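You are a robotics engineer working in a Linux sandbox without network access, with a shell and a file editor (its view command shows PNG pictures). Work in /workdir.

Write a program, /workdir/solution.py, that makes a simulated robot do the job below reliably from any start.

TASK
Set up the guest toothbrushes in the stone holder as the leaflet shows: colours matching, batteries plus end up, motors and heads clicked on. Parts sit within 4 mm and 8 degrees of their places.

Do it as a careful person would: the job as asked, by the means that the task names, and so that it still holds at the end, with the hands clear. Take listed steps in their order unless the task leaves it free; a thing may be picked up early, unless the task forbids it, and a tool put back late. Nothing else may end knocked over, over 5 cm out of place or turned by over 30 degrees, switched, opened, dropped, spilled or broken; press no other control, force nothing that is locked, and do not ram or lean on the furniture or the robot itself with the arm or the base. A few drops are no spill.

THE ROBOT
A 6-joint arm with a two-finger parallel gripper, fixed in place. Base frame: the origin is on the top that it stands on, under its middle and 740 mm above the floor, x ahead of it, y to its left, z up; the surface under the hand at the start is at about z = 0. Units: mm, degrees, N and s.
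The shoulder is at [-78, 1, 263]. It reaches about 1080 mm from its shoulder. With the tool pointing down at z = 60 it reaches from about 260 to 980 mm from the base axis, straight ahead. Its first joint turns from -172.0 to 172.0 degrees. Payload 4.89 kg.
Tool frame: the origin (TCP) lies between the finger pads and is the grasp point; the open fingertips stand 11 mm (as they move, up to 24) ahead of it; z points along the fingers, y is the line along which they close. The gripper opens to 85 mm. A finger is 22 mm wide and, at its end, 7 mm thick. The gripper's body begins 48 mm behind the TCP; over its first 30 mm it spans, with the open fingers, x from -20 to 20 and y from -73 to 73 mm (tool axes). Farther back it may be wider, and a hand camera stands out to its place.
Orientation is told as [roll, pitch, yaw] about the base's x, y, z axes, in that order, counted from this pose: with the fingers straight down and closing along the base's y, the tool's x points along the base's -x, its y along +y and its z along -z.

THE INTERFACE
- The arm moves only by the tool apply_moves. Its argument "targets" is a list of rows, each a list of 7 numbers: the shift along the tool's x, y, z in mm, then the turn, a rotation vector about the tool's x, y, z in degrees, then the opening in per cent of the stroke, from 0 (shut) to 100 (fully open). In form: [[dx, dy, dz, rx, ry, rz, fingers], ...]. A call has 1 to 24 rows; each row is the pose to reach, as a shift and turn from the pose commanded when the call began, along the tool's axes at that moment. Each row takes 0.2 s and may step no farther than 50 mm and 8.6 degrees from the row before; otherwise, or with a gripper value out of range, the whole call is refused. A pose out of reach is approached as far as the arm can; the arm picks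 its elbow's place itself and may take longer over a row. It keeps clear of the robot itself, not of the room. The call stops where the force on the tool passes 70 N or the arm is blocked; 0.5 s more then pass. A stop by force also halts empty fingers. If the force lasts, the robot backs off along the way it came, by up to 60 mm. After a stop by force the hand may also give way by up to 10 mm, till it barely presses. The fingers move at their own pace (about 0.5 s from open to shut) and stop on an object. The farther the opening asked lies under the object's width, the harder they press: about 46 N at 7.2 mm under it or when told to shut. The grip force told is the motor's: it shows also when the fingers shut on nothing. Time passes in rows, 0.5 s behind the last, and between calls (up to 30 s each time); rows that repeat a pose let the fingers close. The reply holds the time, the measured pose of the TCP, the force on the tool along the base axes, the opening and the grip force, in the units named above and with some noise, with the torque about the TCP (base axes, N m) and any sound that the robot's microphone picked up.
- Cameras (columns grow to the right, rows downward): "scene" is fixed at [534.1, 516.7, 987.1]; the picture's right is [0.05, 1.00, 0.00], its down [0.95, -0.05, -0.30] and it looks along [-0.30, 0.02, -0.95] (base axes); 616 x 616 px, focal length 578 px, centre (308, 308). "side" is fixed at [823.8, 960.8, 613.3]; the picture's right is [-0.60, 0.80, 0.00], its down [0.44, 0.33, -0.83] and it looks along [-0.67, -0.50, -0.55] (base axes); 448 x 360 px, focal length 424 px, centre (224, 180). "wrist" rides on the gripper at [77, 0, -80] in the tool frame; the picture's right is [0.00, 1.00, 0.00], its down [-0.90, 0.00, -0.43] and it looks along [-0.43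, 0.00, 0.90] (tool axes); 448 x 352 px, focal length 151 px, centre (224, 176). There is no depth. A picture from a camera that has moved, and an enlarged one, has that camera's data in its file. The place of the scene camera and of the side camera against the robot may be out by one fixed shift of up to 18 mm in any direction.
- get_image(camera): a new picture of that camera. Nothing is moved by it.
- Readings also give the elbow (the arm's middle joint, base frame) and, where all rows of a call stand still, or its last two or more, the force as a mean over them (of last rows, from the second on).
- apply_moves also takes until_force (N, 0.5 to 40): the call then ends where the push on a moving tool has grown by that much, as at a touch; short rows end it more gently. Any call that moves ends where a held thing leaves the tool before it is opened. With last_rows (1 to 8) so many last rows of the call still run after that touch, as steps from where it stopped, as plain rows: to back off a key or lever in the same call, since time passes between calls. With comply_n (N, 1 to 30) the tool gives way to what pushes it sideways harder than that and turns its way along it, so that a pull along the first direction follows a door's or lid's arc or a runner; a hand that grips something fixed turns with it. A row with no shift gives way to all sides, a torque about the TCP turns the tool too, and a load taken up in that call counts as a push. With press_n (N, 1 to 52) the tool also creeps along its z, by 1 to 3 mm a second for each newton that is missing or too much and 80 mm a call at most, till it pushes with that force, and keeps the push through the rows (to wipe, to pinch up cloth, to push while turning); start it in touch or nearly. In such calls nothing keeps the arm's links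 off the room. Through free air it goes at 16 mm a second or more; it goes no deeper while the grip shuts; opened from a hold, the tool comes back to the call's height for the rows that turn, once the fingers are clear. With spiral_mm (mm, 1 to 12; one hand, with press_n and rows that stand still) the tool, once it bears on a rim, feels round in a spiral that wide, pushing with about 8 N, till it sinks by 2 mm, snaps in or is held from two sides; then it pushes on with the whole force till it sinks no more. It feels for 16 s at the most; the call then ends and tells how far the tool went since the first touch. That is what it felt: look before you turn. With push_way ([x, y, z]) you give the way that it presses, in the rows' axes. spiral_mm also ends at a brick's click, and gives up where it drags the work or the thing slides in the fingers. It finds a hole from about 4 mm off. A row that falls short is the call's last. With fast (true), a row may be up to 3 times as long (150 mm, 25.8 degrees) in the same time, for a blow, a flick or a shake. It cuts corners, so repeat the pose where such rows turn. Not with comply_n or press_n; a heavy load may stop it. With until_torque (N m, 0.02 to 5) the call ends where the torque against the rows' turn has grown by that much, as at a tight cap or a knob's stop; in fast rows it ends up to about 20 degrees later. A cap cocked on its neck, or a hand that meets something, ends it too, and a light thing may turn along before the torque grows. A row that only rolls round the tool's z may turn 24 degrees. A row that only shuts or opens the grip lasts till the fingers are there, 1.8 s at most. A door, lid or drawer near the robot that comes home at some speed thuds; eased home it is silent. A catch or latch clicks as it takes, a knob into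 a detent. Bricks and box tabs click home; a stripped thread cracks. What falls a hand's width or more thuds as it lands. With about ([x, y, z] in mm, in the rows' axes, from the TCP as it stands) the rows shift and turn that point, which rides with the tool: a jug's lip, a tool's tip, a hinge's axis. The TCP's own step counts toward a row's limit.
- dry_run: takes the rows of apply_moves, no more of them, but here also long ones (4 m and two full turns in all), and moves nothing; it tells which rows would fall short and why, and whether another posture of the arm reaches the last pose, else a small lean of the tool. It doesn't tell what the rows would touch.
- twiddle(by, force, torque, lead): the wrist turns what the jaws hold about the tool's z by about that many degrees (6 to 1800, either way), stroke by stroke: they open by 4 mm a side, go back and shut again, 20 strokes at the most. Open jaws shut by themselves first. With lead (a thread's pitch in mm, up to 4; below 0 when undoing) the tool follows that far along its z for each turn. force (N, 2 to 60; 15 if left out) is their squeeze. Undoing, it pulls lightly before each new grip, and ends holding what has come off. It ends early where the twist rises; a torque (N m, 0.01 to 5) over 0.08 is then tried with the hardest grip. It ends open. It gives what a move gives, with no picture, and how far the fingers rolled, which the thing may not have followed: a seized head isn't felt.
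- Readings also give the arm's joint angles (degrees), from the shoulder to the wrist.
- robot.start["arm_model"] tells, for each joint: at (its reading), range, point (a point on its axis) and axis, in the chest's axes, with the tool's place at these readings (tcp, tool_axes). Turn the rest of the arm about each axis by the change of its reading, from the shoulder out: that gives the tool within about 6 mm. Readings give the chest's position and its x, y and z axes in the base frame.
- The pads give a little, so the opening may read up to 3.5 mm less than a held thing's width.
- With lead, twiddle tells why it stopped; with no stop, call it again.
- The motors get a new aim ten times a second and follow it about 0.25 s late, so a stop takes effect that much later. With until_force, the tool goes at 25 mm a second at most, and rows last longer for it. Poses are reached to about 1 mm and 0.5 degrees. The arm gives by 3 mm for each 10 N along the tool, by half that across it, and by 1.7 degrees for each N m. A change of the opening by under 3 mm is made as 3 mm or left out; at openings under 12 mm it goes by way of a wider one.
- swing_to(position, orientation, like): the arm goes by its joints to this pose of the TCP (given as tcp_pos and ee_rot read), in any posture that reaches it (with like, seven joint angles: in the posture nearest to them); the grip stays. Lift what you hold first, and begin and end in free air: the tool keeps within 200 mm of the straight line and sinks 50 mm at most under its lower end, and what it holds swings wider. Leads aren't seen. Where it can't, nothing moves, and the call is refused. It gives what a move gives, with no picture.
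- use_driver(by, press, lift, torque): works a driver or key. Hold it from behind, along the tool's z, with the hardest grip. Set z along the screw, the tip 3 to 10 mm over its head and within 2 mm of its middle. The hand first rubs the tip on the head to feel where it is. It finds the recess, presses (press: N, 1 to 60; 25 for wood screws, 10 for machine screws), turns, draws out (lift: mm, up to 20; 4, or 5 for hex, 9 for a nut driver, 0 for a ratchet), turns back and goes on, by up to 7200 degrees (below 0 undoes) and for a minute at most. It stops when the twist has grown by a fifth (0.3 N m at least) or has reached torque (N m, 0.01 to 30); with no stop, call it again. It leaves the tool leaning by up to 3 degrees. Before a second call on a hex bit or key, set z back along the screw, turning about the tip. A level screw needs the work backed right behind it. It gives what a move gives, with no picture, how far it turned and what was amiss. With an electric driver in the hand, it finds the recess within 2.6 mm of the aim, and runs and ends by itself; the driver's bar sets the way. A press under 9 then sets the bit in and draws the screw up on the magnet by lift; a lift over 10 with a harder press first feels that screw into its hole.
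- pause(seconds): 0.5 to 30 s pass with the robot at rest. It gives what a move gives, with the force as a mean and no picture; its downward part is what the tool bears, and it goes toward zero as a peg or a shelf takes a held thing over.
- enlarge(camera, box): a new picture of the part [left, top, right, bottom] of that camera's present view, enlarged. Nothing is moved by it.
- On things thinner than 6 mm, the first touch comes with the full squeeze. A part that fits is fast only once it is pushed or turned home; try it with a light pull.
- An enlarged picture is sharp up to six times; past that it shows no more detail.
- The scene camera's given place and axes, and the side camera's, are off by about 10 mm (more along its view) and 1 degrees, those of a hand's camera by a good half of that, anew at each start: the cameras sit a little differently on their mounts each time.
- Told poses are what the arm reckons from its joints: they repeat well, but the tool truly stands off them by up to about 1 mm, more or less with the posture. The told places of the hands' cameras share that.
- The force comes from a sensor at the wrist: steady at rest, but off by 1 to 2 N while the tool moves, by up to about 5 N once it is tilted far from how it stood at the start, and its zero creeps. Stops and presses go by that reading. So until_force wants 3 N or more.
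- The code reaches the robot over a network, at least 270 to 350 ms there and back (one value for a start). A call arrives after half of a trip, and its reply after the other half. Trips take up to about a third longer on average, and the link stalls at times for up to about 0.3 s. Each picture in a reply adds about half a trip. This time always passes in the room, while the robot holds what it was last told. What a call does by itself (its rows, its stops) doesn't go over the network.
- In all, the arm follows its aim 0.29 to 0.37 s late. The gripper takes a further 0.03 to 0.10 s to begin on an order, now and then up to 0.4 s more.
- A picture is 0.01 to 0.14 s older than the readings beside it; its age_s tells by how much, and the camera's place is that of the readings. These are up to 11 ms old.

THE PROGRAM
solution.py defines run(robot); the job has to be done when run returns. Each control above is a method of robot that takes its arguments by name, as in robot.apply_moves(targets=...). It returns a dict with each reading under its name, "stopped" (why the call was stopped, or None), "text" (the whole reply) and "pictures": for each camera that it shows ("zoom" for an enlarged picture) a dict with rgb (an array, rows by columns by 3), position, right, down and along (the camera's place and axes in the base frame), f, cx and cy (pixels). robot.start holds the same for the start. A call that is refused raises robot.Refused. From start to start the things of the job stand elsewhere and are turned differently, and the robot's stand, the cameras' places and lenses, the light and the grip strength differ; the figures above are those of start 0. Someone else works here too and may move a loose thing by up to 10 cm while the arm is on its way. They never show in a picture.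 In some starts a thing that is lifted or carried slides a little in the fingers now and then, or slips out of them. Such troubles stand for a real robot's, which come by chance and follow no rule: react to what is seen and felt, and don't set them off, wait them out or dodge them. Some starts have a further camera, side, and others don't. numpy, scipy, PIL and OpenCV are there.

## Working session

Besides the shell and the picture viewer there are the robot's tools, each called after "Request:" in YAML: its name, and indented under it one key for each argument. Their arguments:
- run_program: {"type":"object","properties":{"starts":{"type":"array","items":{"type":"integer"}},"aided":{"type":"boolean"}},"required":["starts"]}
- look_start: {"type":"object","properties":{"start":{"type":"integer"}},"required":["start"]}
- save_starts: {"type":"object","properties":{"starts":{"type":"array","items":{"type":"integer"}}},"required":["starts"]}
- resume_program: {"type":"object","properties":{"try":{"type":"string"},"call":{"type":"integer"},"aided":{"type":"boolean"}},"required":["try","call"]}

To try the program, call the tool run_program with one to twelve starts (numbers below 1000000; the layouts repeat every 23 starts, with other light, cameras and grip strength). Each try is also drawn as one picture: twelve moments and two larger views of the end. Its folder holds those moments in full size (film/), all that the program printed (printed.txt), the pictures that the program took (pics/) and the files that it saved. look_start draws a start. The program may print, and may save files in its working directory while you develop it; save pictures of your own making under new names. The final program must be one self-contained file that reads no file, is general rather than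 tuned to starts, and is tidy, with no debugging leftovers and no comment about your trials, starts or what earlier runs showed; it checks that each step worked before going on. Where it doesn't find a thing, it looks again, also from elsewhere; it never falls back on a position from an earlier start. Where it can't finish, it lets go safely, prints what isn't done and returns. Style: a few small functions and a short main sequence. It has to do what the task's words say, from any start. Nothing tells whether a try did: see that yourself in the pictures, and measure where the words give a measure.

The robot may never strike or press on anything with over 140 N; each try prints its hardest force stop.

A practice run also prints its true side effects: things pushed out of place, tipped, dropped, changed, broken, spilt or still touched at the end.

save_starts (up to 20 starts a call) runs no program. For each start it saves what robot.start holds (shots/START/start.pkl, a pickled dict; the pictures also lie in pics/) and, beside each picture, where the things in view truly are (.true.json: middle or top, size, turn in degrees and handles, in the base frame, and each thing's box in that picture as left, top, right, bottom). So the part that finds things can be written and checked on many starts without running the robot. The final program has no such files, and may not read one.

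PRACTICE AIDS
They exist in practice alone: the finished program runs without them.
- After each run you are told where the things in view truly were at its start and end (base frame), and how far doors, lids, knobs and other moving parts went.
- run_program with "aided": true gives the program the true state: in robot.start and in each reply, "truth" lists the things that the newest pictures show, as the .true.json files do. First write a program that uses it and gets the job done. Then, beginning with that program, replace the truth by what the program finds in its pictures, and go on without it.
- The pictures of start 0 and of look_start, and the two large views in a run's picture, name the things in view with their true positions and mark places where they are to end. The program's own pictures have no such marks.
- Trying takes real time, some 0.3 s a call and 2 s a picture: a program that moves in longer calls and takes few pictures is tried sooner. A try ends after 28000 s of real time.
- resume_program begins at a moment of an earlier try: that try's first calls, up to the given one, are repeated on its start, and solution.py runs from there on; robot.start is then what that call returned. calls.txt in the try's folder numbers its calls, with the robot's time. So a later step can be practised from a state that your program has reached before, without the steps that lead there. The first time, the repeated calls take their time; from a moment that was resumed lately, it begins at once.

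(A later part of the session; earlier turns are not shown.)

```bash
cd /workdir && cat src/a_geom.py src/b_things.py
```

```text
"""Sets up the guest toothbrushes in the stone holder as the leaflet shows.

Each thing is a model of coloured convex pieces. It is found by its colours and measured by its
edges, and the same model keeps the hand clear of it. Poses are 4 x 4 arrays; units are mm,
degrees and N.
"""
from dataclasses import dataclass, field
from itertools import product

import cv2
import numpy as np
from numpy.linalg import inv, norm
from scipy.spatial.transform import Rotation


class Trouble(Exception):
    """A step did not work out, and may be tried again."""


class Failure(Exception):
    """The job cannot go on."""


# ------------------------------------------------------------------------------------ geometry

UP, FRONT = np.array([0., 0., 1.]), np.array([0., -1., 0.])


def pose(place=(0, 0, 0), turn=(0, 0, 0)):
    """Poses from places and rotation vectors."""
    place, turn = np.broadcast_arrays(place, turn)
    T = np.tile(np.eye(4), place.shape[:-1] + (1, 1))
    turns = Rotation.from_rotvec(np.radians(turn).reshape(-1, 3))
    T[..., :3, :3] = turns.as_matrix().reshape(turn.shape + (3,))
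    T[..., :3, 3] = place
    return T


def turn_of(T):
    return Rotation.from_matrix(T[..., :3, :3].copy()).as_rotvec(degrees=True)


def put(T, points):
    """Points given in the frames T, in the frame that T itself is given in."""
    if np.ndim(points) == 1:
        return T[..., :3, :3] @ points + T[..., :3, 3]
    return points @ np.swapaxes(T[..., :3, :3], -1, -2) + T[..., None, :3, 3]


def raised(T, by):
    return pose(np.multiply.outer(by, UP)) @ T


def unit(v):
    return v / np.maximum(norm(v, axis=-1, keepdims=True), 1e-9)


def dot(a, b):
    return np.sum(a * b, axis=-1)


def angle(a, b):
    return np.degrees(np.arccos(np.clip(dot(unit(a), unit(b)), -1, 1)))


def bearing(v):
    return np.degrees(np.arctan2(v[1], v[0]))


def upright(T, z):
    """The pose stood level, with its foot at this height."""
    return pose((*T[:2, 3], z), UP * bearing(T[:, 0]))


def nearest(poses, T):
    """Of the poses, the one that is turned most like T."""
    return poses[norm(turn_of(inv(poses) @ T), axis=1).argmin()]


def circle(z, r, ry=None, x=0, count=48):
    a = np.linspace(0, 2 * np.pi, count, endpoint=False)
    return np.c_[x + r * np.cos(a), (ry or r) * np.sin(a), np.full(count, z)]


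def lathe(*circles):
    return np.vstack([circle(*c) for c in circles])


def box(x, y, z):
    return np.array(list(product(x, y, z)), float)


def spins(count):
    """Even turns about z."""
    return pose(turn=np.outer(np.arange(count) * 360 / count, UP))


DOWN = pose(turn=(0, 180, 0))
FACETS = np.vstack([UP, -UP] + [circle(np.sin(a), np.cos(a), count=16) for a in (0, -.8, .52, 1)])


# ---------------------------------------------------------------------------------- the things

@dataclass
class Grip:
    """A way to hold a part: the pads meet its axis at this height."""
    height: float
    width: float
    turns: tuple = tuple(range(0, 360, 15))  # about the part's axis; at 0 the jaws close along y
    least_lean: float = 0                    # of the tool against that axis
    squeeze: float = 10                      # how much narrower than width the jaws are told to go
    taper: float = 0                         # how much thinner the part gets with each mm of height
    seats: bool = True                       # else it only serves to bring the part to a better place


@dataclass(eq=False)
class Thing:
    """Its frame has z up from the foot and the front toward -y. A piece is (colour, corners), or
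    (colour, corners, facing) for a mark on the piece before it."""
    name: str
    pieces: list
    symmetry: int = 1      # how many turns about z look alike; 0 if it is round
    base: object = None    # the thing that takes it
    seat: tuple = ()       # where its foot belongs, in the holder's frame
    entry: float = 0       # how far it slides into that seat
    grips: tuple = ()
    clicks: bool = False
    button: object = None
    usual: object = field(default_factory=pose)  # how it rests before it is handled
    pose: object = None    # None while it is not known
    last_place: object = None
    set_downs: int = 0
    pressed: bool = False  # till it clicked, or harder than a click takes
    done: bool = False

    def __post_init__(self):
        self.corners = np.vstack([piece[1] for piece in self.pieces])
        low, high = self.corners.min(0), self.corners.max(0)
        self.middle, self.size = (low + high) / 2, high - low
        self.extents = [(piece[1] @ FACETS.T).max(0) for piece in self.pieces]
        self.radius = self.pieces[0][1][:, 0].max()

    @property
    def centre(self):
        return put(self.pose, self.middle)

    def lose(self):
        self.last_place, self.pose, self.done = self.centre, None, False

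    def bounds(self, T, margin):
        return put(T, self.middle + box(*[(-1, 1)] * 3) * (self.size / 2 + margin))

    def gap(self, points, within=np.inf):
        """The distance of points from it; rough where it exceeds within."""
        points = put(inv(self.pose), points)
        gap = norm(np.maximum(abs(points - self.middle) - self.size / 2, 0), axis=-1)
        near = gap < within
        spans = points[near] @ FACETS.T
        gap[near] = np.min([(spans - extent).max(1) for extent in self.extents], axis=0)
        return gap

    def lying(self):
        """The ways in which it can lie on its side."""
        rolls = spins(4)[:4 // self.symmetry if self.symmetry and self.button is None else 1]
        return pose((0, 0, self.radius), (0, 90, 0)) @ rolls

    def attitudes(self, rests):
        """Those rests, turned about the vertical in all ways that look different."""
        upright = 24 // self.symmetry if self.symmetry else 1
        return np.vstack([spins(24)[:upright if abs(T[2, 2]) > .9 else 24] @ T for T in rests])


def holder_model():
    slab = box((-120, 120), (-40, 40), (0, 38))
    marks = (('teal', -90, 21.5, 38), ('hole', -90, 17, 38), ('orange', -32, 21.5, 38),
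             ('hole', -32, 17, 38), ('hole', 22, 13.25, 36.6), ('hole', 81, 25.1, 36.6))
    return Thing('holder', [('stone', slab), ('white', slab[1::2], UP)]
                 + [(colour, circle(z, r, x=x), UP) for colour, x, r, z in marks])


def brush_models(colour, x, holder):
    handle = Thing(colour + ' handle', [
        (colour, lathe((0, 12.8), (1.5, 13.9), (58.2, 14.05))),
        ('white', lathe((58.2, 11.25), (67.3, 11.25))), ('hole', circle(67.3, 7.5), UP),
    ], 0, holder, (x, 0, 8), 30, (Grip(47, 28), Grip(12, 28, seats=False)))
    battery = Thing('battery for the ' + handle.name, [
        ('navy', lathe((0, 6.5), (.7, 6.9), (36.5, 6.95))), ('steel', circle(0, 6.4), -UP),
        ('yellow', lathe((36.5, 7.1), (48.1, 7.1))), ('steel', lathe((48.1, 6.9), (49, 6.4)), UP),
    ], 0, handle, (x, 0, 38), 38, (Grip(45, 14), Grip(30, 14, seats=False), Grip(6, 14, seats=False)))
    button = put(pose((0, -13, 38), (90, 0, 0)), lathe((0, 4.5), (2, 4.5)))
    beside_button = (50, 60, 75, 90, 105, 120, 130, 230, 240, 255, 270, 285, 300, 310)
    grips = Grip(45, 28, beside_button), Grip(20, 28, least_lean=40), Grip(85, 6, least_lean=80, seats=False)
    motor = Thing(colour + ' motor', [
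        (colour, lathe((0, 14.05), (24, 14.1), (50, 13.5))), ('white', button, FRONT),
        ('white', lathe((50, 13.55), (64.6, 12), (74, 7.9))),
        ('steel', lathe((74, 3.05), (88.5, 3.05), (90, 2.2))),
    ], 1, handle, (x, 0, 66), 10, grips,
        clicks=True, button=button.mean(0) + FRONT, usual=pose((0, 0, 14), (0, 90, 0)))
    head = Thing(colour + ' head', [
        (colour, lathe((0, 7.1), (18, 7.1), (42, 3.4))), (colour, lathe((42, 3.4), (54, 3))),
        (colour, box((-4.9, 4.9), (-2.6, 2.3), (54, 74))),
        ('white', box((-4.1, 4.1), (-11.9, -2.6), (55.2, 73.2)), FRONT),
    ], 1, motor, (x, 0, 140), 16, (Grip(63, 11, (90, 270)), Grip(17, 14.4, least_lean=50)),
        clicks=True, usual=pose((0, 0, 20)))
    return handle, battery, motor, head


def part_models(holder):
    """The parts in the order of the leaflet."""
    tube = Thing('toothpaste', [
        ('green', lathe((0, 11.6), (1, 12.65), (20, 12.65))),
        ('white', lathe((21.4, 10.1), (24, 11.6), (33.6, 12.05, 10.3))),
        ('green', lathe((33.6, 12.05, 10.3), (44.1, 13, 8.35))),
        ('white', lathe((44.1, 13, 8.35), (97.2, 17, .8))),
    ], 2, holder, (22, 0, 22), 16, (Grip(73, 11.5, (0, 180), squeeze=6, taper=.285),
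                                    Grip(20, 25, least_lean=40, squeeze=4, seats=False)))
    cup = Thing('cup', [
        ('white', lathe((0, 23.2), (75, 27.1))),
        ('rim', circle(75, 27.1), UP), ('hole', circle(75, 24), UP),
    ], 0, holder, (81, 0, 22), 16, (Grip(62, 54, squeeze=4), Grip(15, 49, least_lean=90, squeeze=4, seats=False)))
    brushes = brush_models('teal', -90, holder), brush_models('orange', -32, holder)
    return [part for step in zip(*brushes) for part in step] + [tube, cup]


class Table:
    """What is known of the things on the table."""

    def __init__(self):
        sheet = put(pose(turn=(-30, 0, 0)), box((-210, 210), (0, 1), (0, 305)))
        board = box((-90, 90), (-25, 25), (0, 20))
        self.holder = holder_model()
        self.block = Thing('peg block', [('board', board), ('wood', board[1::2], UP)], 2)
        self.leaflet = Thing('leaflet', [('paper', sheet)])
        self.wall = Thing('space behind the leaflet', [('', box((-400, 400), (170, 600), (0, 1500)))])
        self.stand = Thing("robot's foot", [('', box((-140, 160), (-130, 130), (0, 100))),
                                            ('', lathe((0, 80, 80, 60), (340, 80, 80, 60)))], pose=pose())
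        self.parts = part_models(self.holder)
        self.loose = [self.holder, self.block, *self.parts]
        self.ground = []  # places that are known to be on the table

    def known(self, *but):
        return [thing for thing in (self.stand, self.wall, self.leaflet, *self.loose)
                if thing.pose is not None and thing not in but]

    def enter(self, thing, T):
        """Notes where a thing was found."""
        standing = not thing.grips or T[2, 2] > .999 and abs(T[2, 3]) < 2.5
        thing.pose = upright(T, 0) if standing else T
        self.ground.append(thing.centre[:2])
        for part in self.parts:
            if thing is self.holder and part.done:
                part.pose = thing.pose @ pose(part.seat)

    def enter_leaflet(self, T):
        """The wall runs behind both the leaflet and the robot."""
        self.leaflet.pose = T
        self.wall.pose = nearest(pose(self.leaflet.centre * (1, 1, 0), UP * bearing(self.leaflet.centre))
                                 @ spins(2), T)

    def seats(self, part):
        """The poses in which a part is in its place."""
        T = self.holder.pose @ pose(part.seat)
        if part.base is not self.holder:
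            T[:2, 3] = put(part.base.pose, part.base.size * UP)[:2]
        return T @ spins(part.symmetry or 24)

    def over_seat(self, thing, place):
        return bool(thing.grips) and norm(place[:2] - self.seats(thing)[0, :2, 3]) < 35

    def rests(self, thing, unusual):
        """How a thing may be resting, but for its place and its turn about the vertical."""
        if not (unusual and thing.grips):
            return [thing.usual]
        ways = np.array([pose(), pose(thing.size * UP, (180, 0, 0)), *thing.lying()])
        return [raised(T, z) for T in ways for z in (0, self.block.size[2], self.holder.size[2])]

    def has_room(self, thing, T):
        """Whether a thing in this pose would be inside nothing else."""
        others = [other for other in self.known(thing) if thing.grips or not other.grips]
        centre, least = put(T, thing.middle), min(thing.size.min() / 2 - 3, 10)
        return centre[2] > least and all(other.gap(centre[None])[0] > least for other in others)

    def allows(self, thing, T):
        """Whether a thing could rest in this pose, borne by something under its middle."""
        below = np.r_[put(T, thing.middle)[:2], put(T, thing.corners)[:, 2].min() - 8]
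        borne = below[2] < 0 or any(other.gap(below[None])[0] < 5 for other in self.known(thing))
        return borne and self.has_room(thing, T)

    def free_spot(self, part):
        """A roomy place within easy reach, for setting a part down."""
        hull = cv2.convexHull(np.float32(self.ground))
        spots = box(range(-800, 900, 20), range(-800, 800, 20), (10,))
        inside = np.array([cv2.pointPolygonTest(hull, spot[:2], True) for spot in spots])
        spots, inside = spots[inside > 0], inside[inside > 0]
        room = np.min([thing.gap(spots) for thing in self.known(part)], axis=0)
        stretch = np.maximum(abs(norm((spots - SHOULDER)[:, :2], axis=1) - 560) - 120, 0)
        merit = (np.minimum(room, 90) + np.minimum(inside, 40) / 4 - stretch / 3
                 - norm(spots - part.centre, axis=1) / 25)
        return spots[merit.argmax()] * (1, 1, 0)
```

```bash
cd /workdir && cat src/d_arm.py src/e_eye.py
```

```text
# ------------------------------------------------------------------------------------- the arm

SHOULDER = np.array([60., 0., 263.])  # where the first two axes cross
UPPER_ARM, FOREARM, SIDESTEP, WRIST, HAND = 425, 392, 134, 100, 242
JOINT_RANGE = np.array([[-165, -20, 8, -60, 20, -172], [165, 105, 160, 268, 160, 172]])
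STROKE = 85
OVERHEAD = 112  # clears every loose thing, wherever it has been put
CARRY_HEIGHT = 45


def joints(T):
    """The joint angles for tool poses, with the elbow up and the wrist turned outward."""
    x, z = T[..., :3, 0], T[..., :3, 2]
    centre = T[..., :3, 3] - HAND * z - SHOULDER
    aside = np.arcsin(np.minimum(SIDESTEP / norm(centre[..., :2], axis=-1), 1))
    q1 = np.arctan2(centre[..., 1], centre[..., 0]) - aside
    ahead = np.stack([np.cos(q1), np.sin(q1), 0 * q1], -1)
    left = np.cross(UP, ahead)
    link = unit(np.cross(z, left))
    out, high = dot(centre - WRIST * link, ahead), dot(centre - WRIST * link, UP)
    stretch = (out ** 2 + high ** 2 - UPPER_ARM ** 2 - FOREARM ** 2) / (2 * UPPER_ARM * FOREARM)
    q3 = np.arccos(np.clip(stretch, -1, 1))
    q2 = np.arctan2(out, high) - np.arctan2(FOREARM * np.sin(q3), UPPER_ARM + FOREARM * np.cos(q3))
    q4 = q2 + q3 + np.arctan2(dot(link, UP), dot(link, ahead))
    q6 = np.arctan2(dot(x, np.cross(link, z)), -dot(x, link))
    return np.degrees(np.stack([q1, q2, q3, q4, np.radians(angle(z, left)), q6], -1))


def skeleton(q):
    """The tool's poses for joint angles, and the places of the elbow and the three wrist joints."""
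    q1, q2, q3, q4, q5, q6 = np.moveaxis(np.radians(q), -1, 0)[..., None]
    ahead = np.cos(q1) * [1, 0, 0] + np.sin(q1) * [0, 1, 0]
    left = np.cross(UP, ahead)
    upper, fore, link = (np.sin(a) * ahead + np.cos(a) * UP
                         for a in (q2, q2 + q3, q2 + q3 - q4 + np.pi / 2))
    links = [SHOULDER + UPPER_ARM * upper, FOREARM * fore, SIDESTEP * left, WRIST * link]
    places = np.cumsum(links, axis=0)
    z = np.cos(q5) * left + np.sin(q5) * np.cross(left, link)
    x = np.sin(q6) * np.cross(link, z) - np.cos(q6) * link
    T = pose(places[3] + HAND * z)
    T[..., :3, :3] = np.stack([x, np.cross(z, x), z], -1)
    return T, places


def slack(T):
    """How far tool poses are inside what the arm can do without meeting itself or its mast."""
    q = joints(T)
    wrist = skeleton(q)[1][1] - SHOULDER
    wrist[..., 2] = np.maximum(wrist[..., 2], 0)
    to_ends = np.minimum(q - JOINT_RANGE[0], JOINT_RANGE[1] - q).min(-1)
    to_mast = q[..., 1] + 15 - .27 * np.maximum(q[..., 0] - 60, 0)
    return np.min([to_ends, to_mast, (norm(wrist, axis=-1) - 170) / 4], axis=0)


def tips(width):
    """How far the fingertips stand ahead of the TCP."""
    return np.sqrt(57.5 ** 2 - (width / 2 - 5.7) ** 2) - 33


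def beads(a, b, radius):
    """A row of balls (x, y, z, radius)."""
    count = int(norm(np.subtract(b, a)) / radius / 1.3) + 2
    return np.c_[np.linspace(a, b, count), np.full(count, radius)]


def hand_balls(width):
    """Balls that fill the gripper and its camera, in the tool's frame."""
    y, tip = width / 2, tips(width)
    quarter = np.vstack([beads((7.5, y + 3.5, tip - 3.5), (7.5, y + 3.5, tip - 36), 4),
                         beads((4, y + 7, tip - 14), (4, y + 7, tip - 36), 7),
                         beads((3, y + 16, tip - 47), (3, 58, -70), 14),
                         beads((10, y + 6, tip - 52), (10, 14, -74), 10)])
    return np.vstack([quarter * (a, b, 1, 1) for a, b in product((1, -1), repeat=2)] + [
        beads((0, -52, -86), (0, 52, -86), 22), beads((0, 0, -108), (0, 0, -200), 43),
        beads((-41, -5, -94), (-41, -5, -110), 18), beads((-41, 5, -94), (-41, 5, -110), 18),
        beads((50, 0, -112), (84, 0, -96), 24)])


def arm_balls(T, balls):
    """The given balls of the tool and those of the arm's links, in the base frame."""
    places = skeleton(joints(T))[1]
    upper_arm = SHOULDER + places[2] - places[1], places[0] + places[2] - places[1]
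    links = np.concatenate([np.linspace(a, b, 4)[1:] for a, b in (upper_arm, *zip(places, places[1:]))])
    centres = np.concatenate([put(T, balls[:, :3]), np.moveaxis(links, 0, -2)], axis=-2)
    return centres, np.r_[balls[:, 3], np.full(len(links), 62)]


def lowest(T, balls):
    centres, radii = arm_balls(T, balls)
    return (centres[..., 2] - radii).min(-1)


def clearance(T, balls, things):
    centres, radii = arm_balls(T, balls)
    gaps = [(thing.gap(centres, radii + 20) - radii).min(-1) for thing in things]
    return np.minimum(np.min(gaps, axis=0), 20)


def paced(path, step):
    """Poses along a path, at most one row's shift and turn apart."""
    moves = inv(path[:-1]) @ path[1:]
    shifts, turns = moves[:, :3, 3], turn_of(moves)
    efforts = np.maximum(norm(shifts, axis=1) / step, norm(turns, axis=1) / 7) + 1e-6
    stops = np.linspace(0, efforts.sum(), int(efforts.sum()) + 2)[1:]
    along = np.interp(stops, np.r_[0, np.cumsum(efforts)], np.arange(len(path)))
    leg = np.minimum(np.int32(along), len(moves) - 1)
    share = (along - leg)[:, None]
    return path[leg] @ pose(share * shifts[leg], share * turns[leg])


class Arm:
    """Moves the robot and keeps its latest readings."""

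    def __init__(self, robot, table):
        self.robot, self.table, self.opening = robot, table, STROKE
        self.held = self.grip = self.gripped = self.in_hand = None
        self.clicked = False
        self.note(robot.start)

    def note(self, reply):
        turn = Rotation.from_euler('xyz', reply['ee_rot'], degrees=True).as_rotvec(degrees=True)
        self.pose = pose(reply['tcp_pos'], turn) @ DOWN
        self.flipped = reply['joint angles'][5] < 0
        self.width, self.push = reply['gripper_width'], reply['contact_force'][2]
        self.clicked |= any(sound in str(reply.get('heard')) for sound in ('snap', 'click'))
        if self.held:
            self.held.pose = self.pose @ self.in_hand
            if reply['grip_force'] < .7 or self.width < 2:
                self.held.lose()
                self.held = None
                raise Trouble('it slipped out of the fingers')
        return reply['stopped'] or next((reply[key] for key in reply if 'out of reach' in key), None)

    def balls(self):
        """Balls that fill the gripper and what it holds."""
        if not self.held:
            return hand_balls(self.opening)
        radius = self.held.size[:2].max() / 2
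        ends = put(self.in_hand, np.outer((radius, self.held.size[2] - radius), UP))
        return np.vstack([hand_balls(self.width), beads(*ends, radius)])

    def rows(self, path):
        steps = inv(self.pose) @ path
        turns, fingers = turn_of(steps), np.full(len(steps), 100 * self.opening / STROKE)
        for before, turn in zip(turns, turns[1:]):
            turn -= 360 * unit(turn) * (norm(turn - before) > 180)
        return np.c_[steps[:, :3, 3], turns, fingers].tolist()

    def move(self, *path, step=40, **options):
        """Goes straight from pose to pose; tells why it stopped, if it did."""
        path = paced(np.array([self.pose, *path]), step)
        for first in range(0, len(path), 20):
            rows = self.rows(path[first:first + 20])
            stopped = self.note(self.robot.apply_moves(targets=rows, **options))
            if stopped:
                return stopped

    def lift(self, by, **options):
        return self.move(raised(self.pose, by), **options)

    def hold_still(self, rows, **options):
        still = [[0] * 6 + [100 * self.opening / STROKE]] * rows
        self.note(self.robot.apply_moves(targets=still, **options))

    def jaws(self, opening):
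        self.opening = float(np.clip(opening, 0, STROKE))
        self.hold_still(2)

    def settle(self, goal):
        """Comes exactly to a pose; a short last step is the most accurate."""
        for _ in range(3):
            self.move(raised(goal, 2.5))
            self.move(goal)
            if norm((self.pose - goal)[:2, 3]) < .3:
                break

    def arc(self, start, goal):
        """A way by the joints, raised over whatever is in it; None if the arm can't follow it."""
        line, balls = skeleton(np.linspace(joints(start), joints(goal), 40))[0], self.balls()
        floor = CARRY_HEIGHT if self.held else OVERHEAD
        lifts = np.maximum(floor - lowest(line, balls), 0) + np.arange(0, 330, 15)[:, None]
        clear = clearance(raised(line, lifts), balls, self.table.known(self.held)) > 12
        needed = np.where(clear, lifts, 1000).min(0)
        apart = norm(line[:, None, :2, 3] - line[:, :2, 3], axis=-1)
        path = raised(line, (needed - .7 * np.maximum(apart - 25, 0)).max(1))
        return path if slack(path).min() > min(slack(start), 0) - 2 else None

    def routes(self, start, goal):
        """One arc, then pairs of them: by way of an easy posture, or of places around the ends."""
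        q = (joints(start) + joints(goal)) / 2
        around = pose(circle(0, 130, count=8))
        vias = skeleton([q[0], 15, 90, 105, 90, q[5]])[0], *around @ goal, *around @ start
        for stops in [(start, goal)] + [(start, via, goal) for via in vias if slack(via) > 0]:
            arcs = [self.arc(a, b) for a, b in zip(stops, stops[1:])]
            if all(arc is not None for arc in arcs):
                yield arcs

    def route(self, start, goal):
        """The arcs to follow, if any: a part is carried round tall things rather than over them."""
        def effort(arcs):
            places = put(np.vstack(arcs) @ self.in_hand, self.held.middle)
            return norm(np.diff(places, axis=0), axis=1) @ places[1:, 2] ** 2
        routes = self.routes(start, goal)
        return min(routes, key=effort, default=None) if self.held else next(routes, None)

    def can_reach(self, first, second):
        """Whether the robot itself agrees that it can go to one pose and then to another."""
        path = []
        for start, goal in ((self.pose, first), (first, second)):
            arcs = self.route(start, goal)
            if arcs is None:
                return False
            route = np.vstack(arcs)
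            path += [*route[np.linspace(0, len(route) - 1, 10, dtype=int)], goal]
        return 'would fall short' not in self.robot.dry_run(targets=self.rows(path))

    def travel(self, goal):
        """Goes up, over and down to a pose."""
        arcs = self.route(self.pose, goal)
        if arcs is None:
            raise Trouble('there is no clear way')
        for stretch in [piece for arc in arcs for piece in (arc[:1], arc[1:])] + [goal[None]]:
            if abs(stretch[-1] - self.pose).max() > 1 or len(stretch) > 1:
                stopped = self.move(*stretch, step=25 if self.held else 40)
                if stopped:
                    raise Trouble(f'the arm fell short ({stopped})')

    def visit(self, goal):
        """Travels with an empty hand, and comes to rest; tells whether it got there."""
        try:
            self.travel(goal)
        except Trouble:
            return False
        self.hold_still(1)
        return True

    def swing(self, goal):
        """Goes by the joints, into the posture that joints() assumes."""
        turn = Rotation.from_matrix((goal @ DOWN)[:3, :3]).as_euler('xyz', degrees=True)
        self.note(self.robot.swing_to(position=goal[:3, 3].tolist(), orientation=turn.tolist(),
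                                      like=np.insert(joints(goal), 2, 0).tolist()))


# ------------------------------------------------------------------------------------- looking

FLAT = (10, 10, 0, 0, 0, 10)        # the play of a thing that rests on a level top
LEVEL = (10, 10, 10, 0, 0, 10)
FREE = (5, 5, 5, 8, 8, 8)
FINE_FIT, GOOD_FIT, FAIR_FIT, POOR_FIT = .7, .58, .42, .28  # shares of edges that agree
SURVEY_HEIGHT = 390
TABLE_TINT = (.72, .59, .51)        # against the holder's stone


class Eye:
    """Finds and measures things with the hand's camera."""

    def __init__(self, robot, arm, table):
        self.robot, self.arm, self.table = robot, arm, table
        self.mount, self.stone, self.random = pose(), None, np.random.default_rng(0)
        scene = self.view_of(robot.start['pictures']['scene'])
        self.middle = scene.on_level(scene.centre, 0)
        self.whole = self.view_of(robot.start['pictures']['wrist'])
        self.lens = inv(arm.pose) @ self.whole.told

    def view_of(self, picture):
        balls, stone = self.arm.balls(), self.stone
        balls = balls[norm(balls[:, :3] - (84, 0, -96), axis=1) > 45]
        balls[:, :3] = put(self.arm.pose, balls[:, :3])
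        if stone is None:
            stone = np.median(picture['rgb'][:200], axis=(0, 1)) / TABLE_TINT
        return View(picture, self.mount, stone, self.table.known(), balls)

    def picture(self):
        return self.view_of(self.robot.get_image(camera='wrist')['pictures']['wrist'])

    def enlarge(self, centre, share):
        half = self.whole.size / 2 * np.clip(share, 1 / 6, 1)
        centre = np.clip(centre, half, self.whole.size - half)
        frame = np.int32(np.round([*(centre - half), *(centre + half)])).tolist()
        return self.view_of(self.robot.enlarge(camera='wrist', box=frame)['pictures']['zoom'])

    def zoom(self, points):
        """An enlarged picture that takes in the points."""
        self.whole.pose = self.arm.pose @ self.lens @ self.mount
        pixels = np.clip(self.whole.pixels(points), 0, self.whole.size)
        return self.enlarge((pixels.min(0) + pixels.max(0)) / 2,
                            max(np.ptp(pixels, axis=0) / self.whole.size))

    def vantages(self, centre):
        """Takes the camera to places high around a point, one after the other."""
        above = pose((*centre[:2], SURVEY_HEIGHT), UP * (bearing(centre - SHOULDER) + 5))
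        poses = above @ spins(4) @ pose((-90, 0, 0)) @ DOWN
        poses = poses[np.argsort(joints(poses)[:, 5] * -np.sign(joints(self.arm.pose)[5]))]
        room = clearance(poses, self.arm.balls(), self.table.known(self.arm.held))
        return filter(self.arm.visit, poses[(slack(poses) > 0) & (room > 15)])

    def face(self, point, thing, earlier=(), distance=200, steep=35, side=None):
        """Takes the camera to where it sees a point well: from the side given, else from another
        one than earlier views."""
        count, draw, balls = 1500, self.random.uniform, self.arm.balls()
        turns = pose(turn=self.random.normal(0, (15, 15, 0), (count, 3))) @ spins(count) @ DOWN
        rays = unit(draw((-.5, -.5, 1), (.5, -.05, 1), (count, 3))) * draw(1, 2, (count, 1))
        poses = pose(point) @ turns @ pose(-put(self.lens, rays * distance))
        sights = put(poses, self.lens[:3, 3]) - point
        cost = (abs(joints(poses) - joints(self.arm.pose)).max(1) / 8 + norm(rays, axis=1) * 25
                + abs(angle(sights, UP) - steep) / 2 + np.maximum(10 - slack(poses), 0)
                + 40 * covered(point, point + sights, self.table.known(thing, self.arm.held))
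                + sum(np.maximum(65 - angle(sights, view.place - point), 0) for view in earlier)
                + (0 if side is None else angle(sights, side)))
        usable = (slack(poses) > 2) & (lowest(poses, balls) > OVERHEAD)
        poses = poses[usable][np.argsort(cost[usable])]
        poses = poses[clearance(poses, balls, self.table.known(self.arm.held)) > 15]
        if not any(map(self.arm.visit, poses[:12])):
            raise Trouble(f'there is no place from which to see the {thing.name}')

    def jolt(self, views, part, T, quality):
        """Betters a fit by trying poses at random around it, as for a part that leans on something."""
        best = T, quality
        for shift, turn in self.random.normal(0, [[6], [15]], (60, 2, 3)):
            if best[1] < FINE_FIT:
                centre = put(best[0], part.middle)
                trial = fit(views, part, pose(centre + shift, turn) @ pose(-centre) @ best[0], FREE, reach=8)
                if trial[1] > best[1] and self.table.has_room(part, trial[0]):
                    best = trial
        return best if best[1] > max(GOOD_FIT, quality + .03) else (T, quality)

    def recognise(self, view, thing, unusual=False, play=(10, 10, 1, 2, 2, 10)):
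        """Searches a view for a thing, and makes sure of it in an enlarged picture."""
        attitudes, tried = thing.attitudes(self.table.rests(thing, unusual)), []
        for score, guess in search(view, thing, attitudes):
            centre = put(guess, thing.middle)
            if (score < .25 or len(tried) == 2 or any(norm(centre - c) < thing.size.max() for c in tried)
                    or not self.table.allows(thing, guess) or not view.shows(centre[None], thing)[0]):
                continue
            tried.append(centre)
            close = self.zoom(centre + FACETS * (thing.size.max() / 2 + (30 if unusual else 20)))
            T, quality = best_of([fit([close], thing, T, play, reach=thing.size.max() / 14)
                                  for _, T in search(close, thing, attitudes)[:8]
                                  if self.table.allows(thing, T)])
            if unusual and thing.grips and quality > POOR_FIT:
                T, quality = self.jolt([close], thing, T, quality)
            if quality > GOOD_FIT and close.shows(put(T, thing.corners), thing).mean() > .5:
                return self.table.enter(thing, T)

    def sweep(self, place):
        """Views of the table from many sides: by turns round a place, if one is given, and all over."""
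        views, outward = [], unit((self.middle - SHOULDER) * (1, 1, 0))
        for shift in (0, 170, -100):
            for radius in () if place is None else (170, 170, 110):
                self.face(place * (1, 1, 0) + 40 * UP, self.table.holder, views[-2:], 2 * radius, 25)
                views.append(self.zoom(place * (1, 1, 0) + circle(20, radius)))
                yield views[-1]
            for _ in self.vantages(self.middle + shift * outward):
                for share in product((.5, .2, .8), (.42, .2)):
                    yield self.enlarge(self.whole.size * share, .41)

    def find(self, things):
        """Looks till all of the things are known."""
        for number, view in enumerate(self.sweep(things[0].last_place)):
            for thing in things:
                if thing.pose is None:
                    self.recognise(view, thing, thing.last_place is not None or number >= 24)
            if all(thing.pose is not None for thing in things):
                return
        raise Failure('not found: ' + ', '.join(thing.name for thing in things if thing.pose is None))

    def calibrate(self, views):
        """Corrects the camera's mounting, so that the views agree on the holder, and its colours."""
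        holder, terms = self.table.holder, [np.eye(6)[2:5] / 50]
        for view in views:
            view.pose = view.told @ self.mount
            T, quality = fit([view], holder, match(view, holder, holder.pose, 40)[1], LEVEL, reach=12)
            terms.append(quality ** 4 * np.c_[np.eye(3, 2), -view.pose[:3, :3], T[:3, 3]])
        terms = np.vstack(terms)
        x = np.linalg.lstsq(terms[:, :5], terms[:, 5], rcond=None)[0]
        holder.pose[:2, 3] = x[:2]
        for view in views:
            view.pose = view.pose @ pose(x[2:])
        for reach in (8, 2):
            holder.pose, quality = fit(views, holder, holder.pose, FLAT, reach=reach,
                                       mount_play=(5, 5, 5, .6, .6, .6))
        if quality > GOOD_FIT:
            self.mount = inv(views[0].told) @ views[0].pose
            stone = put(holder.pose, box(range(-100, 50, 10), (-30, 30), (38,)))[None]
            self.stone = np.median([sample(view.rgb, view.pixels(stone)) for view in views], (0, 1, 2))
        return quality > GOOD_FIT

    def find_leaflet(self, views):
        leaflet, best = self.table.leaflet, 15
        for view in views:
            view.pose = view.told @ self.mount
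        guesses = [fit([view], leaflet, T, FLAT, reach=12)
                   for view in views for T in leaflet_guesses(view, leaflet)]
        for guess in (T for T, quality in guesses if quality > .3):
            T, quality = fit(views, leaflet, guess, FLAT, reach=12)
            evidence = quality ** 2 * sum(len(outline(view, leaflet, T)[0]) for view in views)
            if quality > .35 and evidence > best:
                self.table.enter_leaflet(T)
                best = evidence

    def get_bearings(self):
        """Finds the holder and the leaflet from above, and calibrates the camera on the holder."""
        holder = self.table.holder
        for shift in [(0, 0, 0), *circle(0, 70, count=4)]:
            holder.pose, wide, close = None, [], []
            for _ in self.vantages(self.middle + shift):
                wide.append(self.picture())
                if holder.pose is None:
                    self.recognise(wide[-1], holder, play=LEVEL)
                if holder.pose is not None:
                    close.append(self.zoom(holder.bounds(holder.pose, 30)))
            if not close or not self.calibrate(close):
                continue
            self.find_leaflet(wide)
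            if self.table.leaflet.pose is None:
                continue
            closer = []
            for x in (-60, 0, -60, 0):
                self.face(put(holder.pose, (x, 0, 40)), holder, closer, 170, 30)
                closer.append(self.zoom(put(holder.pose, box((-125, 125 + 2 * x), (-45, 45), (38,)))))
            if self.calibrate(close + closer):
                return
        raise Failure('the holder or the leaflet was not found')

    def measure(self, views, thing, T, play):
        """The best fit near a pose: also shifted aside or along the first view, or part way in its seat."""
        guesses, strayed = [T, match(views[-1], thing, T, 15)[1]], thing.last_place is not None
        if not thing.grips:
            return best_of([fit(views, thing, guess, FLAT, reach=5) for guess in guesses])
        if len(views) > 1:
            sight = unit(put(T, thing.middle) - views[0].place)
            guesses += list(pose(np.outer((-20, -10, 10, 20), sight)) @ T)
        if self.table.over_seat(thing, put(T, thing.middle)):
            guesses += list(raised(nearest(self.table.seats(thing), T), np.linspace(0, thing.entry, 4)))
            guesses += list(guesses[-1] @ pose(turn=circle(0, 25, count=12))) * strayed
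        best = best_of([fit(views, thing, guess, play, reach=5) for guess in guesses])
        return self.jolt(views, thing, *best) if strayed else best

    def inspect(self, thing):
        """Measures a thing from two sides; tells whether it is where it was thought to be."""
        views, T = [], thing.pose
        for play, enough in ((5, 5, 1, 2, 2, 8), POOR_FIT), (FREE, (FAIR_FIT + GOOD_FIT) / 2):
            top = put(T, thing.middle * (1, 1, 1.7 if T[2, 2] > .9 and thing.button is None else 1))
            self.face(top, thing, views, max(190, thing.size.max()))
            views.append(self.zoom(thing.bounds(T, 10 if thing.last_place is None else 20)))
            T, quality = self.measure(views, thing, T, play)
            if quality < enough or not colours_agree(views, thing, T):
                return False
        self.table.enter(thing, fit(views, thing, T, FREE if thing.grips else FLAT, reach=2)[0])
        return thing.button is None or T[2, 2] < .9 or self.find_button(thing, views)

    def find_button(self, motor, views):
        """Looks at a standing motor from further sides, till its button is seen squarely."""
        for remaining in range(4, -1, -1):
            T = turn_to_button(views, motor, motor.pose)
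            if T is not None:
                motor.pose = fit(views, motor, T, (.3, .3, 0, 0, 0, 8), T, reach=2)[0]
            sides = circle(0, 1) if T is None else motor.pose[None, :3, :3] @ FRONT
            askew = np.min([angle(sides, view.place - motor.centre) for view in views], axis=0)
            if T is not None and askew[0] < 65 - 3 * remaining or not remaining:
                return T is not None
            self.face(motor.centre, motor, distance=190, steep=50, side=sides[askew.argmax()])
            views.append(self.zoom(motor.bounds(motor.pose, 10)))

    def locate(self, thing):
        """Makes sure of where a thing is, searching for it if need be."""
        if thing.pose is None and self.table.over_seat(thing, thing.last_place):
            thing.pose = self.table.seats(thing)[0]
        if thing.pose is not None:
            if self.inspect(thing) or self.inspect(thing):
                return
            thing.lose()
        for _ in range(3):
            self.find([thing])
            if self.inspect(thing):
                return
            thing.pose = None
        raise Trouble(f'the {thing.name} is not clearly seen')

    def review(self, place, *but):
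        """Checks the things around a place; finds those that have gone, and tells if any had."""
        near = [thing for thing in self.table.loose if thing not in but and not thing.done
                and (thing.pose is None or norm((thing.centre - place)[:2]) < 180 + thing.size[0] / 2)]
        shown = [thing.bounds(thing.pose, 10) for thing in near if thing.pose is not None]
        view = self.zoom(np.vstack(shown)) if shown else None
        gone = [thing for thing in near if thing.pose is None
                or view.shows(put(thing.pose, thing.corners), thing).mean() > .7
                and fit([view], thing, thing.pose, (1, 1, 0, 0, 0, 1), reach=2)[1] < POOR_FIT]
        for thing in gone:
            self.locate(thing)
        return bool(gone)

    def track(self, thing):
        """Measures a thing once more from where the hand is; tells whether it is still there."""
        view = self.zoom(thing.bounds(thing.pose, 6))
        T, quality = fit([view], thing, thing.pose, (3, 3, 0, 0, 0, 2), reach=3)
        if quality > FAIR_FIT:
            thing.pose = T
        return quality > FAIR_FIT

    def measure_held(self):
        """Measures how the part sits in the fingers; tells how far its foot has shifted."""
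        arm, part = self.arm, self.arm.held
        view = self.zoom(part.bounds(part.pose, 8))
        view.balls = view.balls[:len(hand_balls(arm.width)) - 3]
        lean = np.degrees(np.arctan2(arm.in_hand[0, 2], arm.in_hand[2, 2]))
        pads = arm.pose @ pose((0, 0, tips(arm.width) - 11), (0, lean, 0))
        drops, play = (0, 6, 12), (3, .3, 3, .3, 5, 5)
        if arm.grip.taper:  # the jaws tell how far it has slid
            drops, play = [(arm.gripped - arm.width) / arm.grip.taper], (1, .3, .1, .3, 5, 1)
        slides = [pads @ pose(-drop * UP, (0, tilt, 0)) @ inv(pads)
                  for drop, tilt in product(drops, (0, -6, 6, -14, 14))]
        T, quality = best_of([fit([view], part, slide @ part.pose, play, pads) for slide in slides])
        arm.gripped = arm.width
        if quality < POOR_FIT:
            return 0
        shift, part.pose, arm.in_hand = norm((T - part.pose)[:3, 3]), T, inv(arm.pose) @ T
        return shift
```

```bash
cd /workdir && cat src/c_vision.py; cat dev/build.sh; cat dev/inject.py
```

```text
# -------------------------------------------------------------------------------------- vision

# For each hue: warmth, greenness and log brightness against the holder's stone, in hundredths,
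# then their spreads. Further rows are for the same hue in sheen or shadow.
PALETTE = {
    'table': [(12.5, -2.4, -65, 1.7, .8, 20), (7.5, -2.3, -38, 2, .7, 16)],
    'wood': [(14.2, .8, -28, 1.8, 1, 22)],
    'white': [(0, -.2, 0, 1.5, .9, 25), (2, 0, -35, 2.8, 1.5, 35)],
    'teal': [(-20, 20, -50, 4, 4, 30), (-9, 10, -20, 4, 4, 35)],
    'orange': [(36, -5.5, -45, 4.5, 2.5, 30), (23, -4, -5, 3.5, 1.5, 18)],
    'yellow': [(31, 18, -55, 4.5, 4.5, 25)],
    'green': [(1, 22, -85, 3, 6, 30)],
    'navy': [(2.5, -4, -127, 3.9, 1.5, 20)],
}
SHADES = {'board': 'wood', **dict.fromkeys(('stone', 'steel', 'paper', 'rim', 'hole'), 'white')}


def hue_of(colour):
    return list(PALETTE).index(SHADES.get(colour, colour))


def features(rgb, stone):
    r, g, b = np.moveaxis(rgb / np.float32(stone) + .03, -1, 0)
    total = r + g + b
    return np.dstack([(r - b) / total, (2 * g - r - b) / total, np.log(total / 3)])


def classify(rgb, stone):
    """For each hue of the palette, how likely each pixel has it."""
    seen = features(rgb, stone)
    odds = [sum((1 + np.sum(((seen - row[:3]) / row[3:]) ** 2, -1) / 8) ** -5 / row[3:].prod()
                for row in np.float32(rows) / 100) for rows in PALETTE.values()]
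    return odds / np.sum(odds, axis=0)


def sample(image, pixels):
    return cv2.remap(image, np.float32(pixels), None, cv2.INTER_LINEAR, None, cv2.BORDER_REPLICATE)


def covered(points, cameras, things):
    """Which points the things hide from the cameras."""
    marks = points[..., None, :] + unit(cameras - points)[..., None, :] * np.geomspace(
        [2], [250], 50)
    return np.any([(thing.gap(marks, 1) < -.3).any(-1) for thing in things], axis=0)


class View:
    """A picture, its camera, and the things and the balls of the hand that may be in the way."""

    def __init__(self, picture, mount, stone, things, balls):
        self.rgb, self.f, self.things, self.balls = picture['rgb'], picture['f'], things, balls
        self.size = np.array(self.rgb.shape[1::-1])
        self.centre = np.array([picture['cx'], picture['cy']]) - .5
        axes = np.array([picture['right'], picture['down'], picture['along']]).T
        self.told = pose(picture['position'], turn_of(axes))
        self.pose = self.told @ mount
        smooth = cv2.GaussianBlur(np.float32(self.rgb), (0, 0), .9)
        self.lab = cv2.cvtColor(smooth / 255, cv2.COLOR_RGB2Lab)
        self.hues = classify(smooth, stone)

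    @property
    def place(self):
        return self.pose[:3, 3]

    def pixels(self, points):
        local = (points - self.place) @ self.pose[:3, :3]
        return local[..., :2] / np.maximum(local[..., 2:], 10) * self.f + self.centre

    def rays(self, pixels):
        return np.insert((pixels - self.centre) / self.f, 2, 1, axis=-1) @ self.pose[:3, :3].T

    def on_level(self, pixels, z):
        rays = self.rays(pixels)
        return self.place + rays * (z - self.place[2]) / np.minimum(rays[..., 2:], -.01)

    def scale(self, point):
        """Pixels per mm at a point."""
        return self.f / max((point - self.place) @ self.pose[:3, 2], 10)

    def holds(self, pixels):
        return np.all((pixels > 4) & (pixels < self.size - 5), axis=-1)

    def shows(self, points, thing):
        """Which points of a thing are in sight."""
        others = [other for other in self.things if other is not thing and other.pose is not None]
        sights, balls = points - self.place, self.balls[:, :3] - self.place
        along = np.clip(unit(sights) @ balls.T, 0, norm(sights, axis=1, keepdims=True))
        misses = norm(unit(sights)[:, None] * along[..., None] - balls, axis=2) > self.balls[:, 3]
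        return self.holds(self.pixels(points)) & misses.all(1) & ~covered(points, self.place, others)


def silhouettes(view, thing, T):
    """Colour and outer corners (in the base frame) of each piece, from the back to the front."""
    camera, layers = put(inv(T), view.place), []
    for index, (colour, corners, *facing) in enumerate(thing.pieces):
        sight = camera - corners.mean(0)
        if not facing:
            depth = norm(sight)
        ahead = index * np.sign(sight @ facing[0]) if facing else 0
        corners = put(T, corners)
        hull = cv2.convexHull(np.float32(view.pixels(corners)), returnPoints=False)[:, 0]
        layers.append(((-depth, ahead), colour, corners[hull]))
    return [layer[1:] for layer in sorted(layers, key=lambda layer: layer[0])]


def paint(shapes, size):
    """A picture that holds the number of the topmost shape, counted from 1."""
    image = np.zeros(size[::-1], np.uint8)
    for number, shape in enumerate(shapes, 1):
        cv2.fillConvexPoly(image, np.int32(np.round(shape * 16)), number, shift=4)
    return image


def outline(view, thing, T):
    """Points on the visible edges, their outward normals in the picture, and the hues inside."""
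    colours, hulls = zip(*silhouettes(view, thing, T))
    top = paint([view.pixels(hull) for hull in hulls], view.size)
    names, edges = np.array(('',) + colours), []
    for number, hull in enumerate(hulls, 1):
        loop = np.vstack([hull, hull[:1]])
        sides = np.diff(view.pixels(loop), axis=0)
        run = np.r_[0, np.cumsum(norm(sides, axis=1))]
        stops = np.arange(2, run[-1], max(4, run[-1] / 200))
        points = np.stack([np.interp(stops, run, column) for column in loop.T], -1)
        normals = unit(sides[np.searchsorted(run, stops) - 1, ::-1] * (1, -1))
        inner, outer = (top[tuple(np.int32(np.clip(
            view.pixels(points) + side * normals + .5, 0, view.size - 1)).T[::-1])]
            for side in (-1.5, 2))
        keep = (inner == number) & (outer < number) & (names[outer] != names[number])
        edges.append((points[keep], normals[keep], np.full(keep.sum(), hue_of(names[number]))))
    points, normals, hues = (np.concatenate(column) for column in zip(*edges))
    shown = view.shows(points, thing)
    return points[shown], normals[shown], hues[shown]


def edge_offsets(view, pixels, normals, hues, reach):
    """How far along each normal the likeliest edge lies, and how sure that is (0 to 1)."""
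    steps = np.arange(-int(2 * reach) - 5, int(2 * reach) + 6) / 2
    lines, rows = pixels[:, None] + normals[:, None] * steps[:, None], np.arange(len(pixels))
    lab = sample(view.lab, lines)
    hue = np.array([sample(layer, lines) for layer in view.hues])[hues, rows]
    slope = norm(lab[:, 6:-2] - lab[:, 2:-6], axis=2)
    before, here, after = slope[:, :-2], slope[:, 1:-1], slope[:, 2:]
    inside, outside = hue[:, 1:-9], hue[:, 9:-1]
    merit = here / (here + 6) * (.3 + inside * (1 - .4 * outside)) * (here >= before) * (here >= after)
    best = rows, np.argmax(merit * np.exp(-.5 * (steps[5:-5] / reach) ** 2), axis=1)
    between = .25 * (after - before)[best] / np.maximum((2 * here - before - after)[best], 1e-3)
    return steps[5:-5][best[1]] + np.clip(between, -.25, .25), np.minimum(merit[best] * 2, 1)


def misfit(view, thing, T, reach):
    """Edge points, the ways across them, the edges' distances in mm, and their sureness."""
    points, normals, hues = outline(view, thing, T)
    if len(points) == 0:
        return points, points, np.zeros(0), np.zeros(0)
    pixels, reach = view.pixels(points), np.clip(reach * view.scale(put(T, thing.middle)), 2, 40)
    offsets, sure = edge_offsets(view, pixels, normals, hues, reach)
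    found = pixels + normals * offsets[:, None]
    across = unit(np.cross(view.rays(found), view.rays(found + normals[:, ::-1] * (1, -1))))
    return points, across, dot(view.place - points, across), sure


def levers(frame, points, across):
    """How the points go across their edges as the frame shifts and turns."""
    turning = np.radians(np.cross(points - frame[:3, 3], across))
    return np.c_[across @ frame[:3, :3], turning @ frame[:3, :3]]


def fit(views, thing, guess, play, frame=None, reach=4, mount_play=(0,) * 6):
    """Brings the model onto the edges; returns its pose and the share of edges that agree.

    play is how far it may be off in shift and turn, about the frame given (level axes through its
    centre, if none is). With mount_play, the cameras are corrected too."""
    frame = pose(put(guess, thing.middle)) if frame is None else frame
    cameras, play, x, T = [view.pose for view in views], np.r_[play, mount_play], np.zeros(12), guess
    for reach in np.geomspace(reach, 1, 4):
        found = [misfit(view, thing, T, reach) for view in views]
        J = np.vstack([np.c_[levers(frame, *edges[:2]), -levers(view.pose, *edges[:2])]
                       for view, edges in zip(views, found)]) * play
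        off, sure = (np.concatenate([edges[k] for edges in found]) for k in (2, 3))
        if len(off) < 12:
            return guess, 0
        goal = off + J @ x
        for spread in np.geomspace(reach / 2, reach / 6, 5):
            weighted = J.T * sure / (1 + (off / spread) ** 2) * 600 / len(off)
            x = np.linalg.solve(weighted @ J + np.eye(12), weighted @ goal)
            off = goal - J @ x
        shift, turn, camera_shift, camera_turn = (x * play).reshape(4, 3)
        T = frame @ pose(shift, turn) @ inv(frame) @ guess
        for view, camera in zip(views, cameras):
            view.pose = camera @ pose(camera_shift, camera_turn)
    blur = .4 + .8 / views[0].scale(put(T, thing.middle))
    return T, np.mean(sure * np.exp(-(off / blur) ** 2))


def best_of(fits):
    """The first fit, unless another is clearly better."""
    return max(fits, key=lambda f: f[1] + .03 * (f is fits[0]), default=(None, 0))


def colours_agree(views, thing, T):
    """Whether the right hues lie inside a thing's edges; white tells little where it has others."""
    seen, plain = [], hue_of(thing.pieces[0][0]) == hue_of('white')
    for view in views:
        points, normals, hues = outline(view, thing, T)
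        x, y = np.int32(view.pixels(points) - 3 * normals + .5).T
        seen += list(view.hues[hues, y, x][plain | (hues != hue_of('white'))])
    return np.mean(seen or 0) > .15


def match(view, thing, T, slide):
    """Slides the painted model over the picture's hues; returns the best score and that pose."""
    centre = put(T, thing.middle)
    colours, hulls = zip(*silhouettes(view, thing, T))
    shrink = min(1, 40 / thing.size.max() / view.scale(centre))
    margin = int(min(slide * view.scale(centre) * shrink, 60)) + 1
    shapes = [np.clip(view.pixels(hull), -view.size, 2 * view.size) * shrink for hull in hulls]
    corner = np.vstack(shapes).min(0) - 4
    size = np.int32(np.vstack(shapes).max(0) - corner) + 5
    painted = np.array([-1, *map(hue_of, colours)])[paint([s - corner for s in shapes], size)]
    crop, scores, total = np.c_[np.eye(2) * shrink, margin - corner], 0, 0
    for hue in np.unique(painted)[1:]:
        inside = np.float32(painted == hue)
        around = cv2.dilate(inside, np.ones((7, 7))) - inside
        seen = cv2.warpAffine(view.hues[hue], crop, size + 2 * margin)
        pattern, weight = inside / inside.sum() - around / around.sum(), inside.sum() ** .5
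        scores, total = scores + weight * cv2.matchTemplate(seen, pattern, cv2.TM_CCORR), total + weight
    _, score, _, where = cv2.minMaxLoc(scores / total)
    pixel = view.pixels(centre) + (np.array(where) - margin) / shrink
    return score, pose(view.on_level(pixel, centre[2]) - centre) @ T


def search(view, thing, attitudes):
    """Scores and poses, the best first, for the thing in any of the attitudes."""
    pixels = np.argwhere(view.hues[hue_of(thing.pieces[0][0])] > .6)[::3, ::-1]
    places, cell = view.on_level(pixels, 25), max(50, thing.size.max() / 3)
    near = norm(places - SHOULDER, axis=1) < 1200
    _, groups, counts = np.unique(np.round(places[near] / cell) @ (1, 1000, 0),
                                  return_inverse=True, return_counts=True)
    found = []
    for group in np.flatnonzero(counts > 2):
        seed = pixels[near][groups == group].mean(0)
        for attitude in attitudes:
            centre = put(attitude, thing.middle)
            T = pose(view.on_level(seed, centre[2]) - centre) @ attitude
            found.append(match(view, thing, T, cell * .7))
    found = [match(view, thing, T, cell / 4) for _, T in sorted(found, key=lambda f: -f[0])[:30]]
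    return sorted(found, key=lambda f: -f[0])


def turn_to_button(views, part, T):
    """The pose turned about its axis to where the button is seen; None if it isn't."""
    options = T @ spins(72)
    spots = part.button + box((-2.5, 0, 2.5), (0,), (-2, 2, -9, 8))
    scores = np.zeros(len(options))
    for view in views:
        pixels, places = view.pixels(put(options, spots)), put(options, part.button)
        white, body = (sample(view.hues[hue_of(colour)], pixels).reshape(-1, 3, 4)
                       for colour in ('white', part.pieces[0][0]))
        facing = dot(options[:, :3, :3] @ FRONT, unit(view.place - places)) * view.shows(places, part)
        scores += white[..., :2].mean((1, 2)) * body[..., 2:].mean((1, 2)) * facing * (facing > .25)
    return options[scores.argmax()] if scores.max() > .2 else None


def leaflet_guesses(view, leaflet):
    """Poses in which a straight border of a white patch is the leaflet's lower edge."""
    white, half = np.uint8(view.hues[hue_of('white')] > .5), leaflet.size[0] / 2
    for border in cv2.findContours(white, cv2.RETR_LIST, cv2.CHAIN_APPROX_NONE)[0]:
        pixels = cv2.approxPolyDP(border, 3, True)[:, 0]
        for ends in zip(pixels, np.roll(pixels, -1, axis=0)):
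            a, b = view.on_level(np.array(ends), 0)
            if norm(ends[1] - ends[0]) > 25 and norm(b - a) < 3 * half and norm(a - view.place) < 1000:
                turn = UP * bearing(b - a)
                yield pose(a, turn) @ pose((half, 0, 0))
                yield pose(b, turn) @ pose((-half, 0, 0))


#!/bin/bash
# dev/build.sh [final|inject]
cd /workdir; cat src/*.py > solution.py; [ "$1" = final ] || cat dev/debug.py >> solution.py; [ "$1" = inject ] && cat dev/inject.py >> solution.py; python3 -c "import solution" && wc -l solution.py

# ---- fault injection: drops parts on the way
_travel=Arm.travel; DROPS={}
def travel(self,goal):
    p=self.held
    if 'rng' not in G: G['rng']=np.random.default_rng(int(abs(self.robot.start['pictures']['wrist']['rgb'].sum())))
    rng=G['rng']
    if p and DROPS.get(p.name,0)<1 and rng.random()<(.45 if 'motor' in p.name or 'handle' in p.name else .7):
        arcs=self.route(self.pose,goal)
        if arcs is not None:
            DROPS[p.name]=1; path=np.vstack(arcs); f=rng.choice([rng.uniform(0,1),rng.uniform(.75,1.05),rng.uniform(.1,.5)]); k=max(2,int(f*len(path)))
            self.move(path[0]); self.move(*path[1:k],step=25)
            log('INJECT',p.name,'f %.2f'%f,ps(p.pose),put(inv(self.table.holder.pose),p.pose[:3,3]))
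            self.robot.apply_moves(targets=[[0]*6+[100*(self.width+9)/85]]*4)
            self.hold_still(3)
    _travel(self,goal)
Arm.travel=travel
_assemble=assemble
def assemble(arm,eye,table):
    while True:
        try: return _assemble(arm,eye,table)
        except Failure as f:
            print('Gave up '+str(f)); recover(arm,eye,table); part=next(p for p in table.parts if not p.done)
            table.parts=[p for p in table.parts if part not in (p,p.base,p.base.base)]; table.loose=[p for p in table.loose if p.pose is not None]
```

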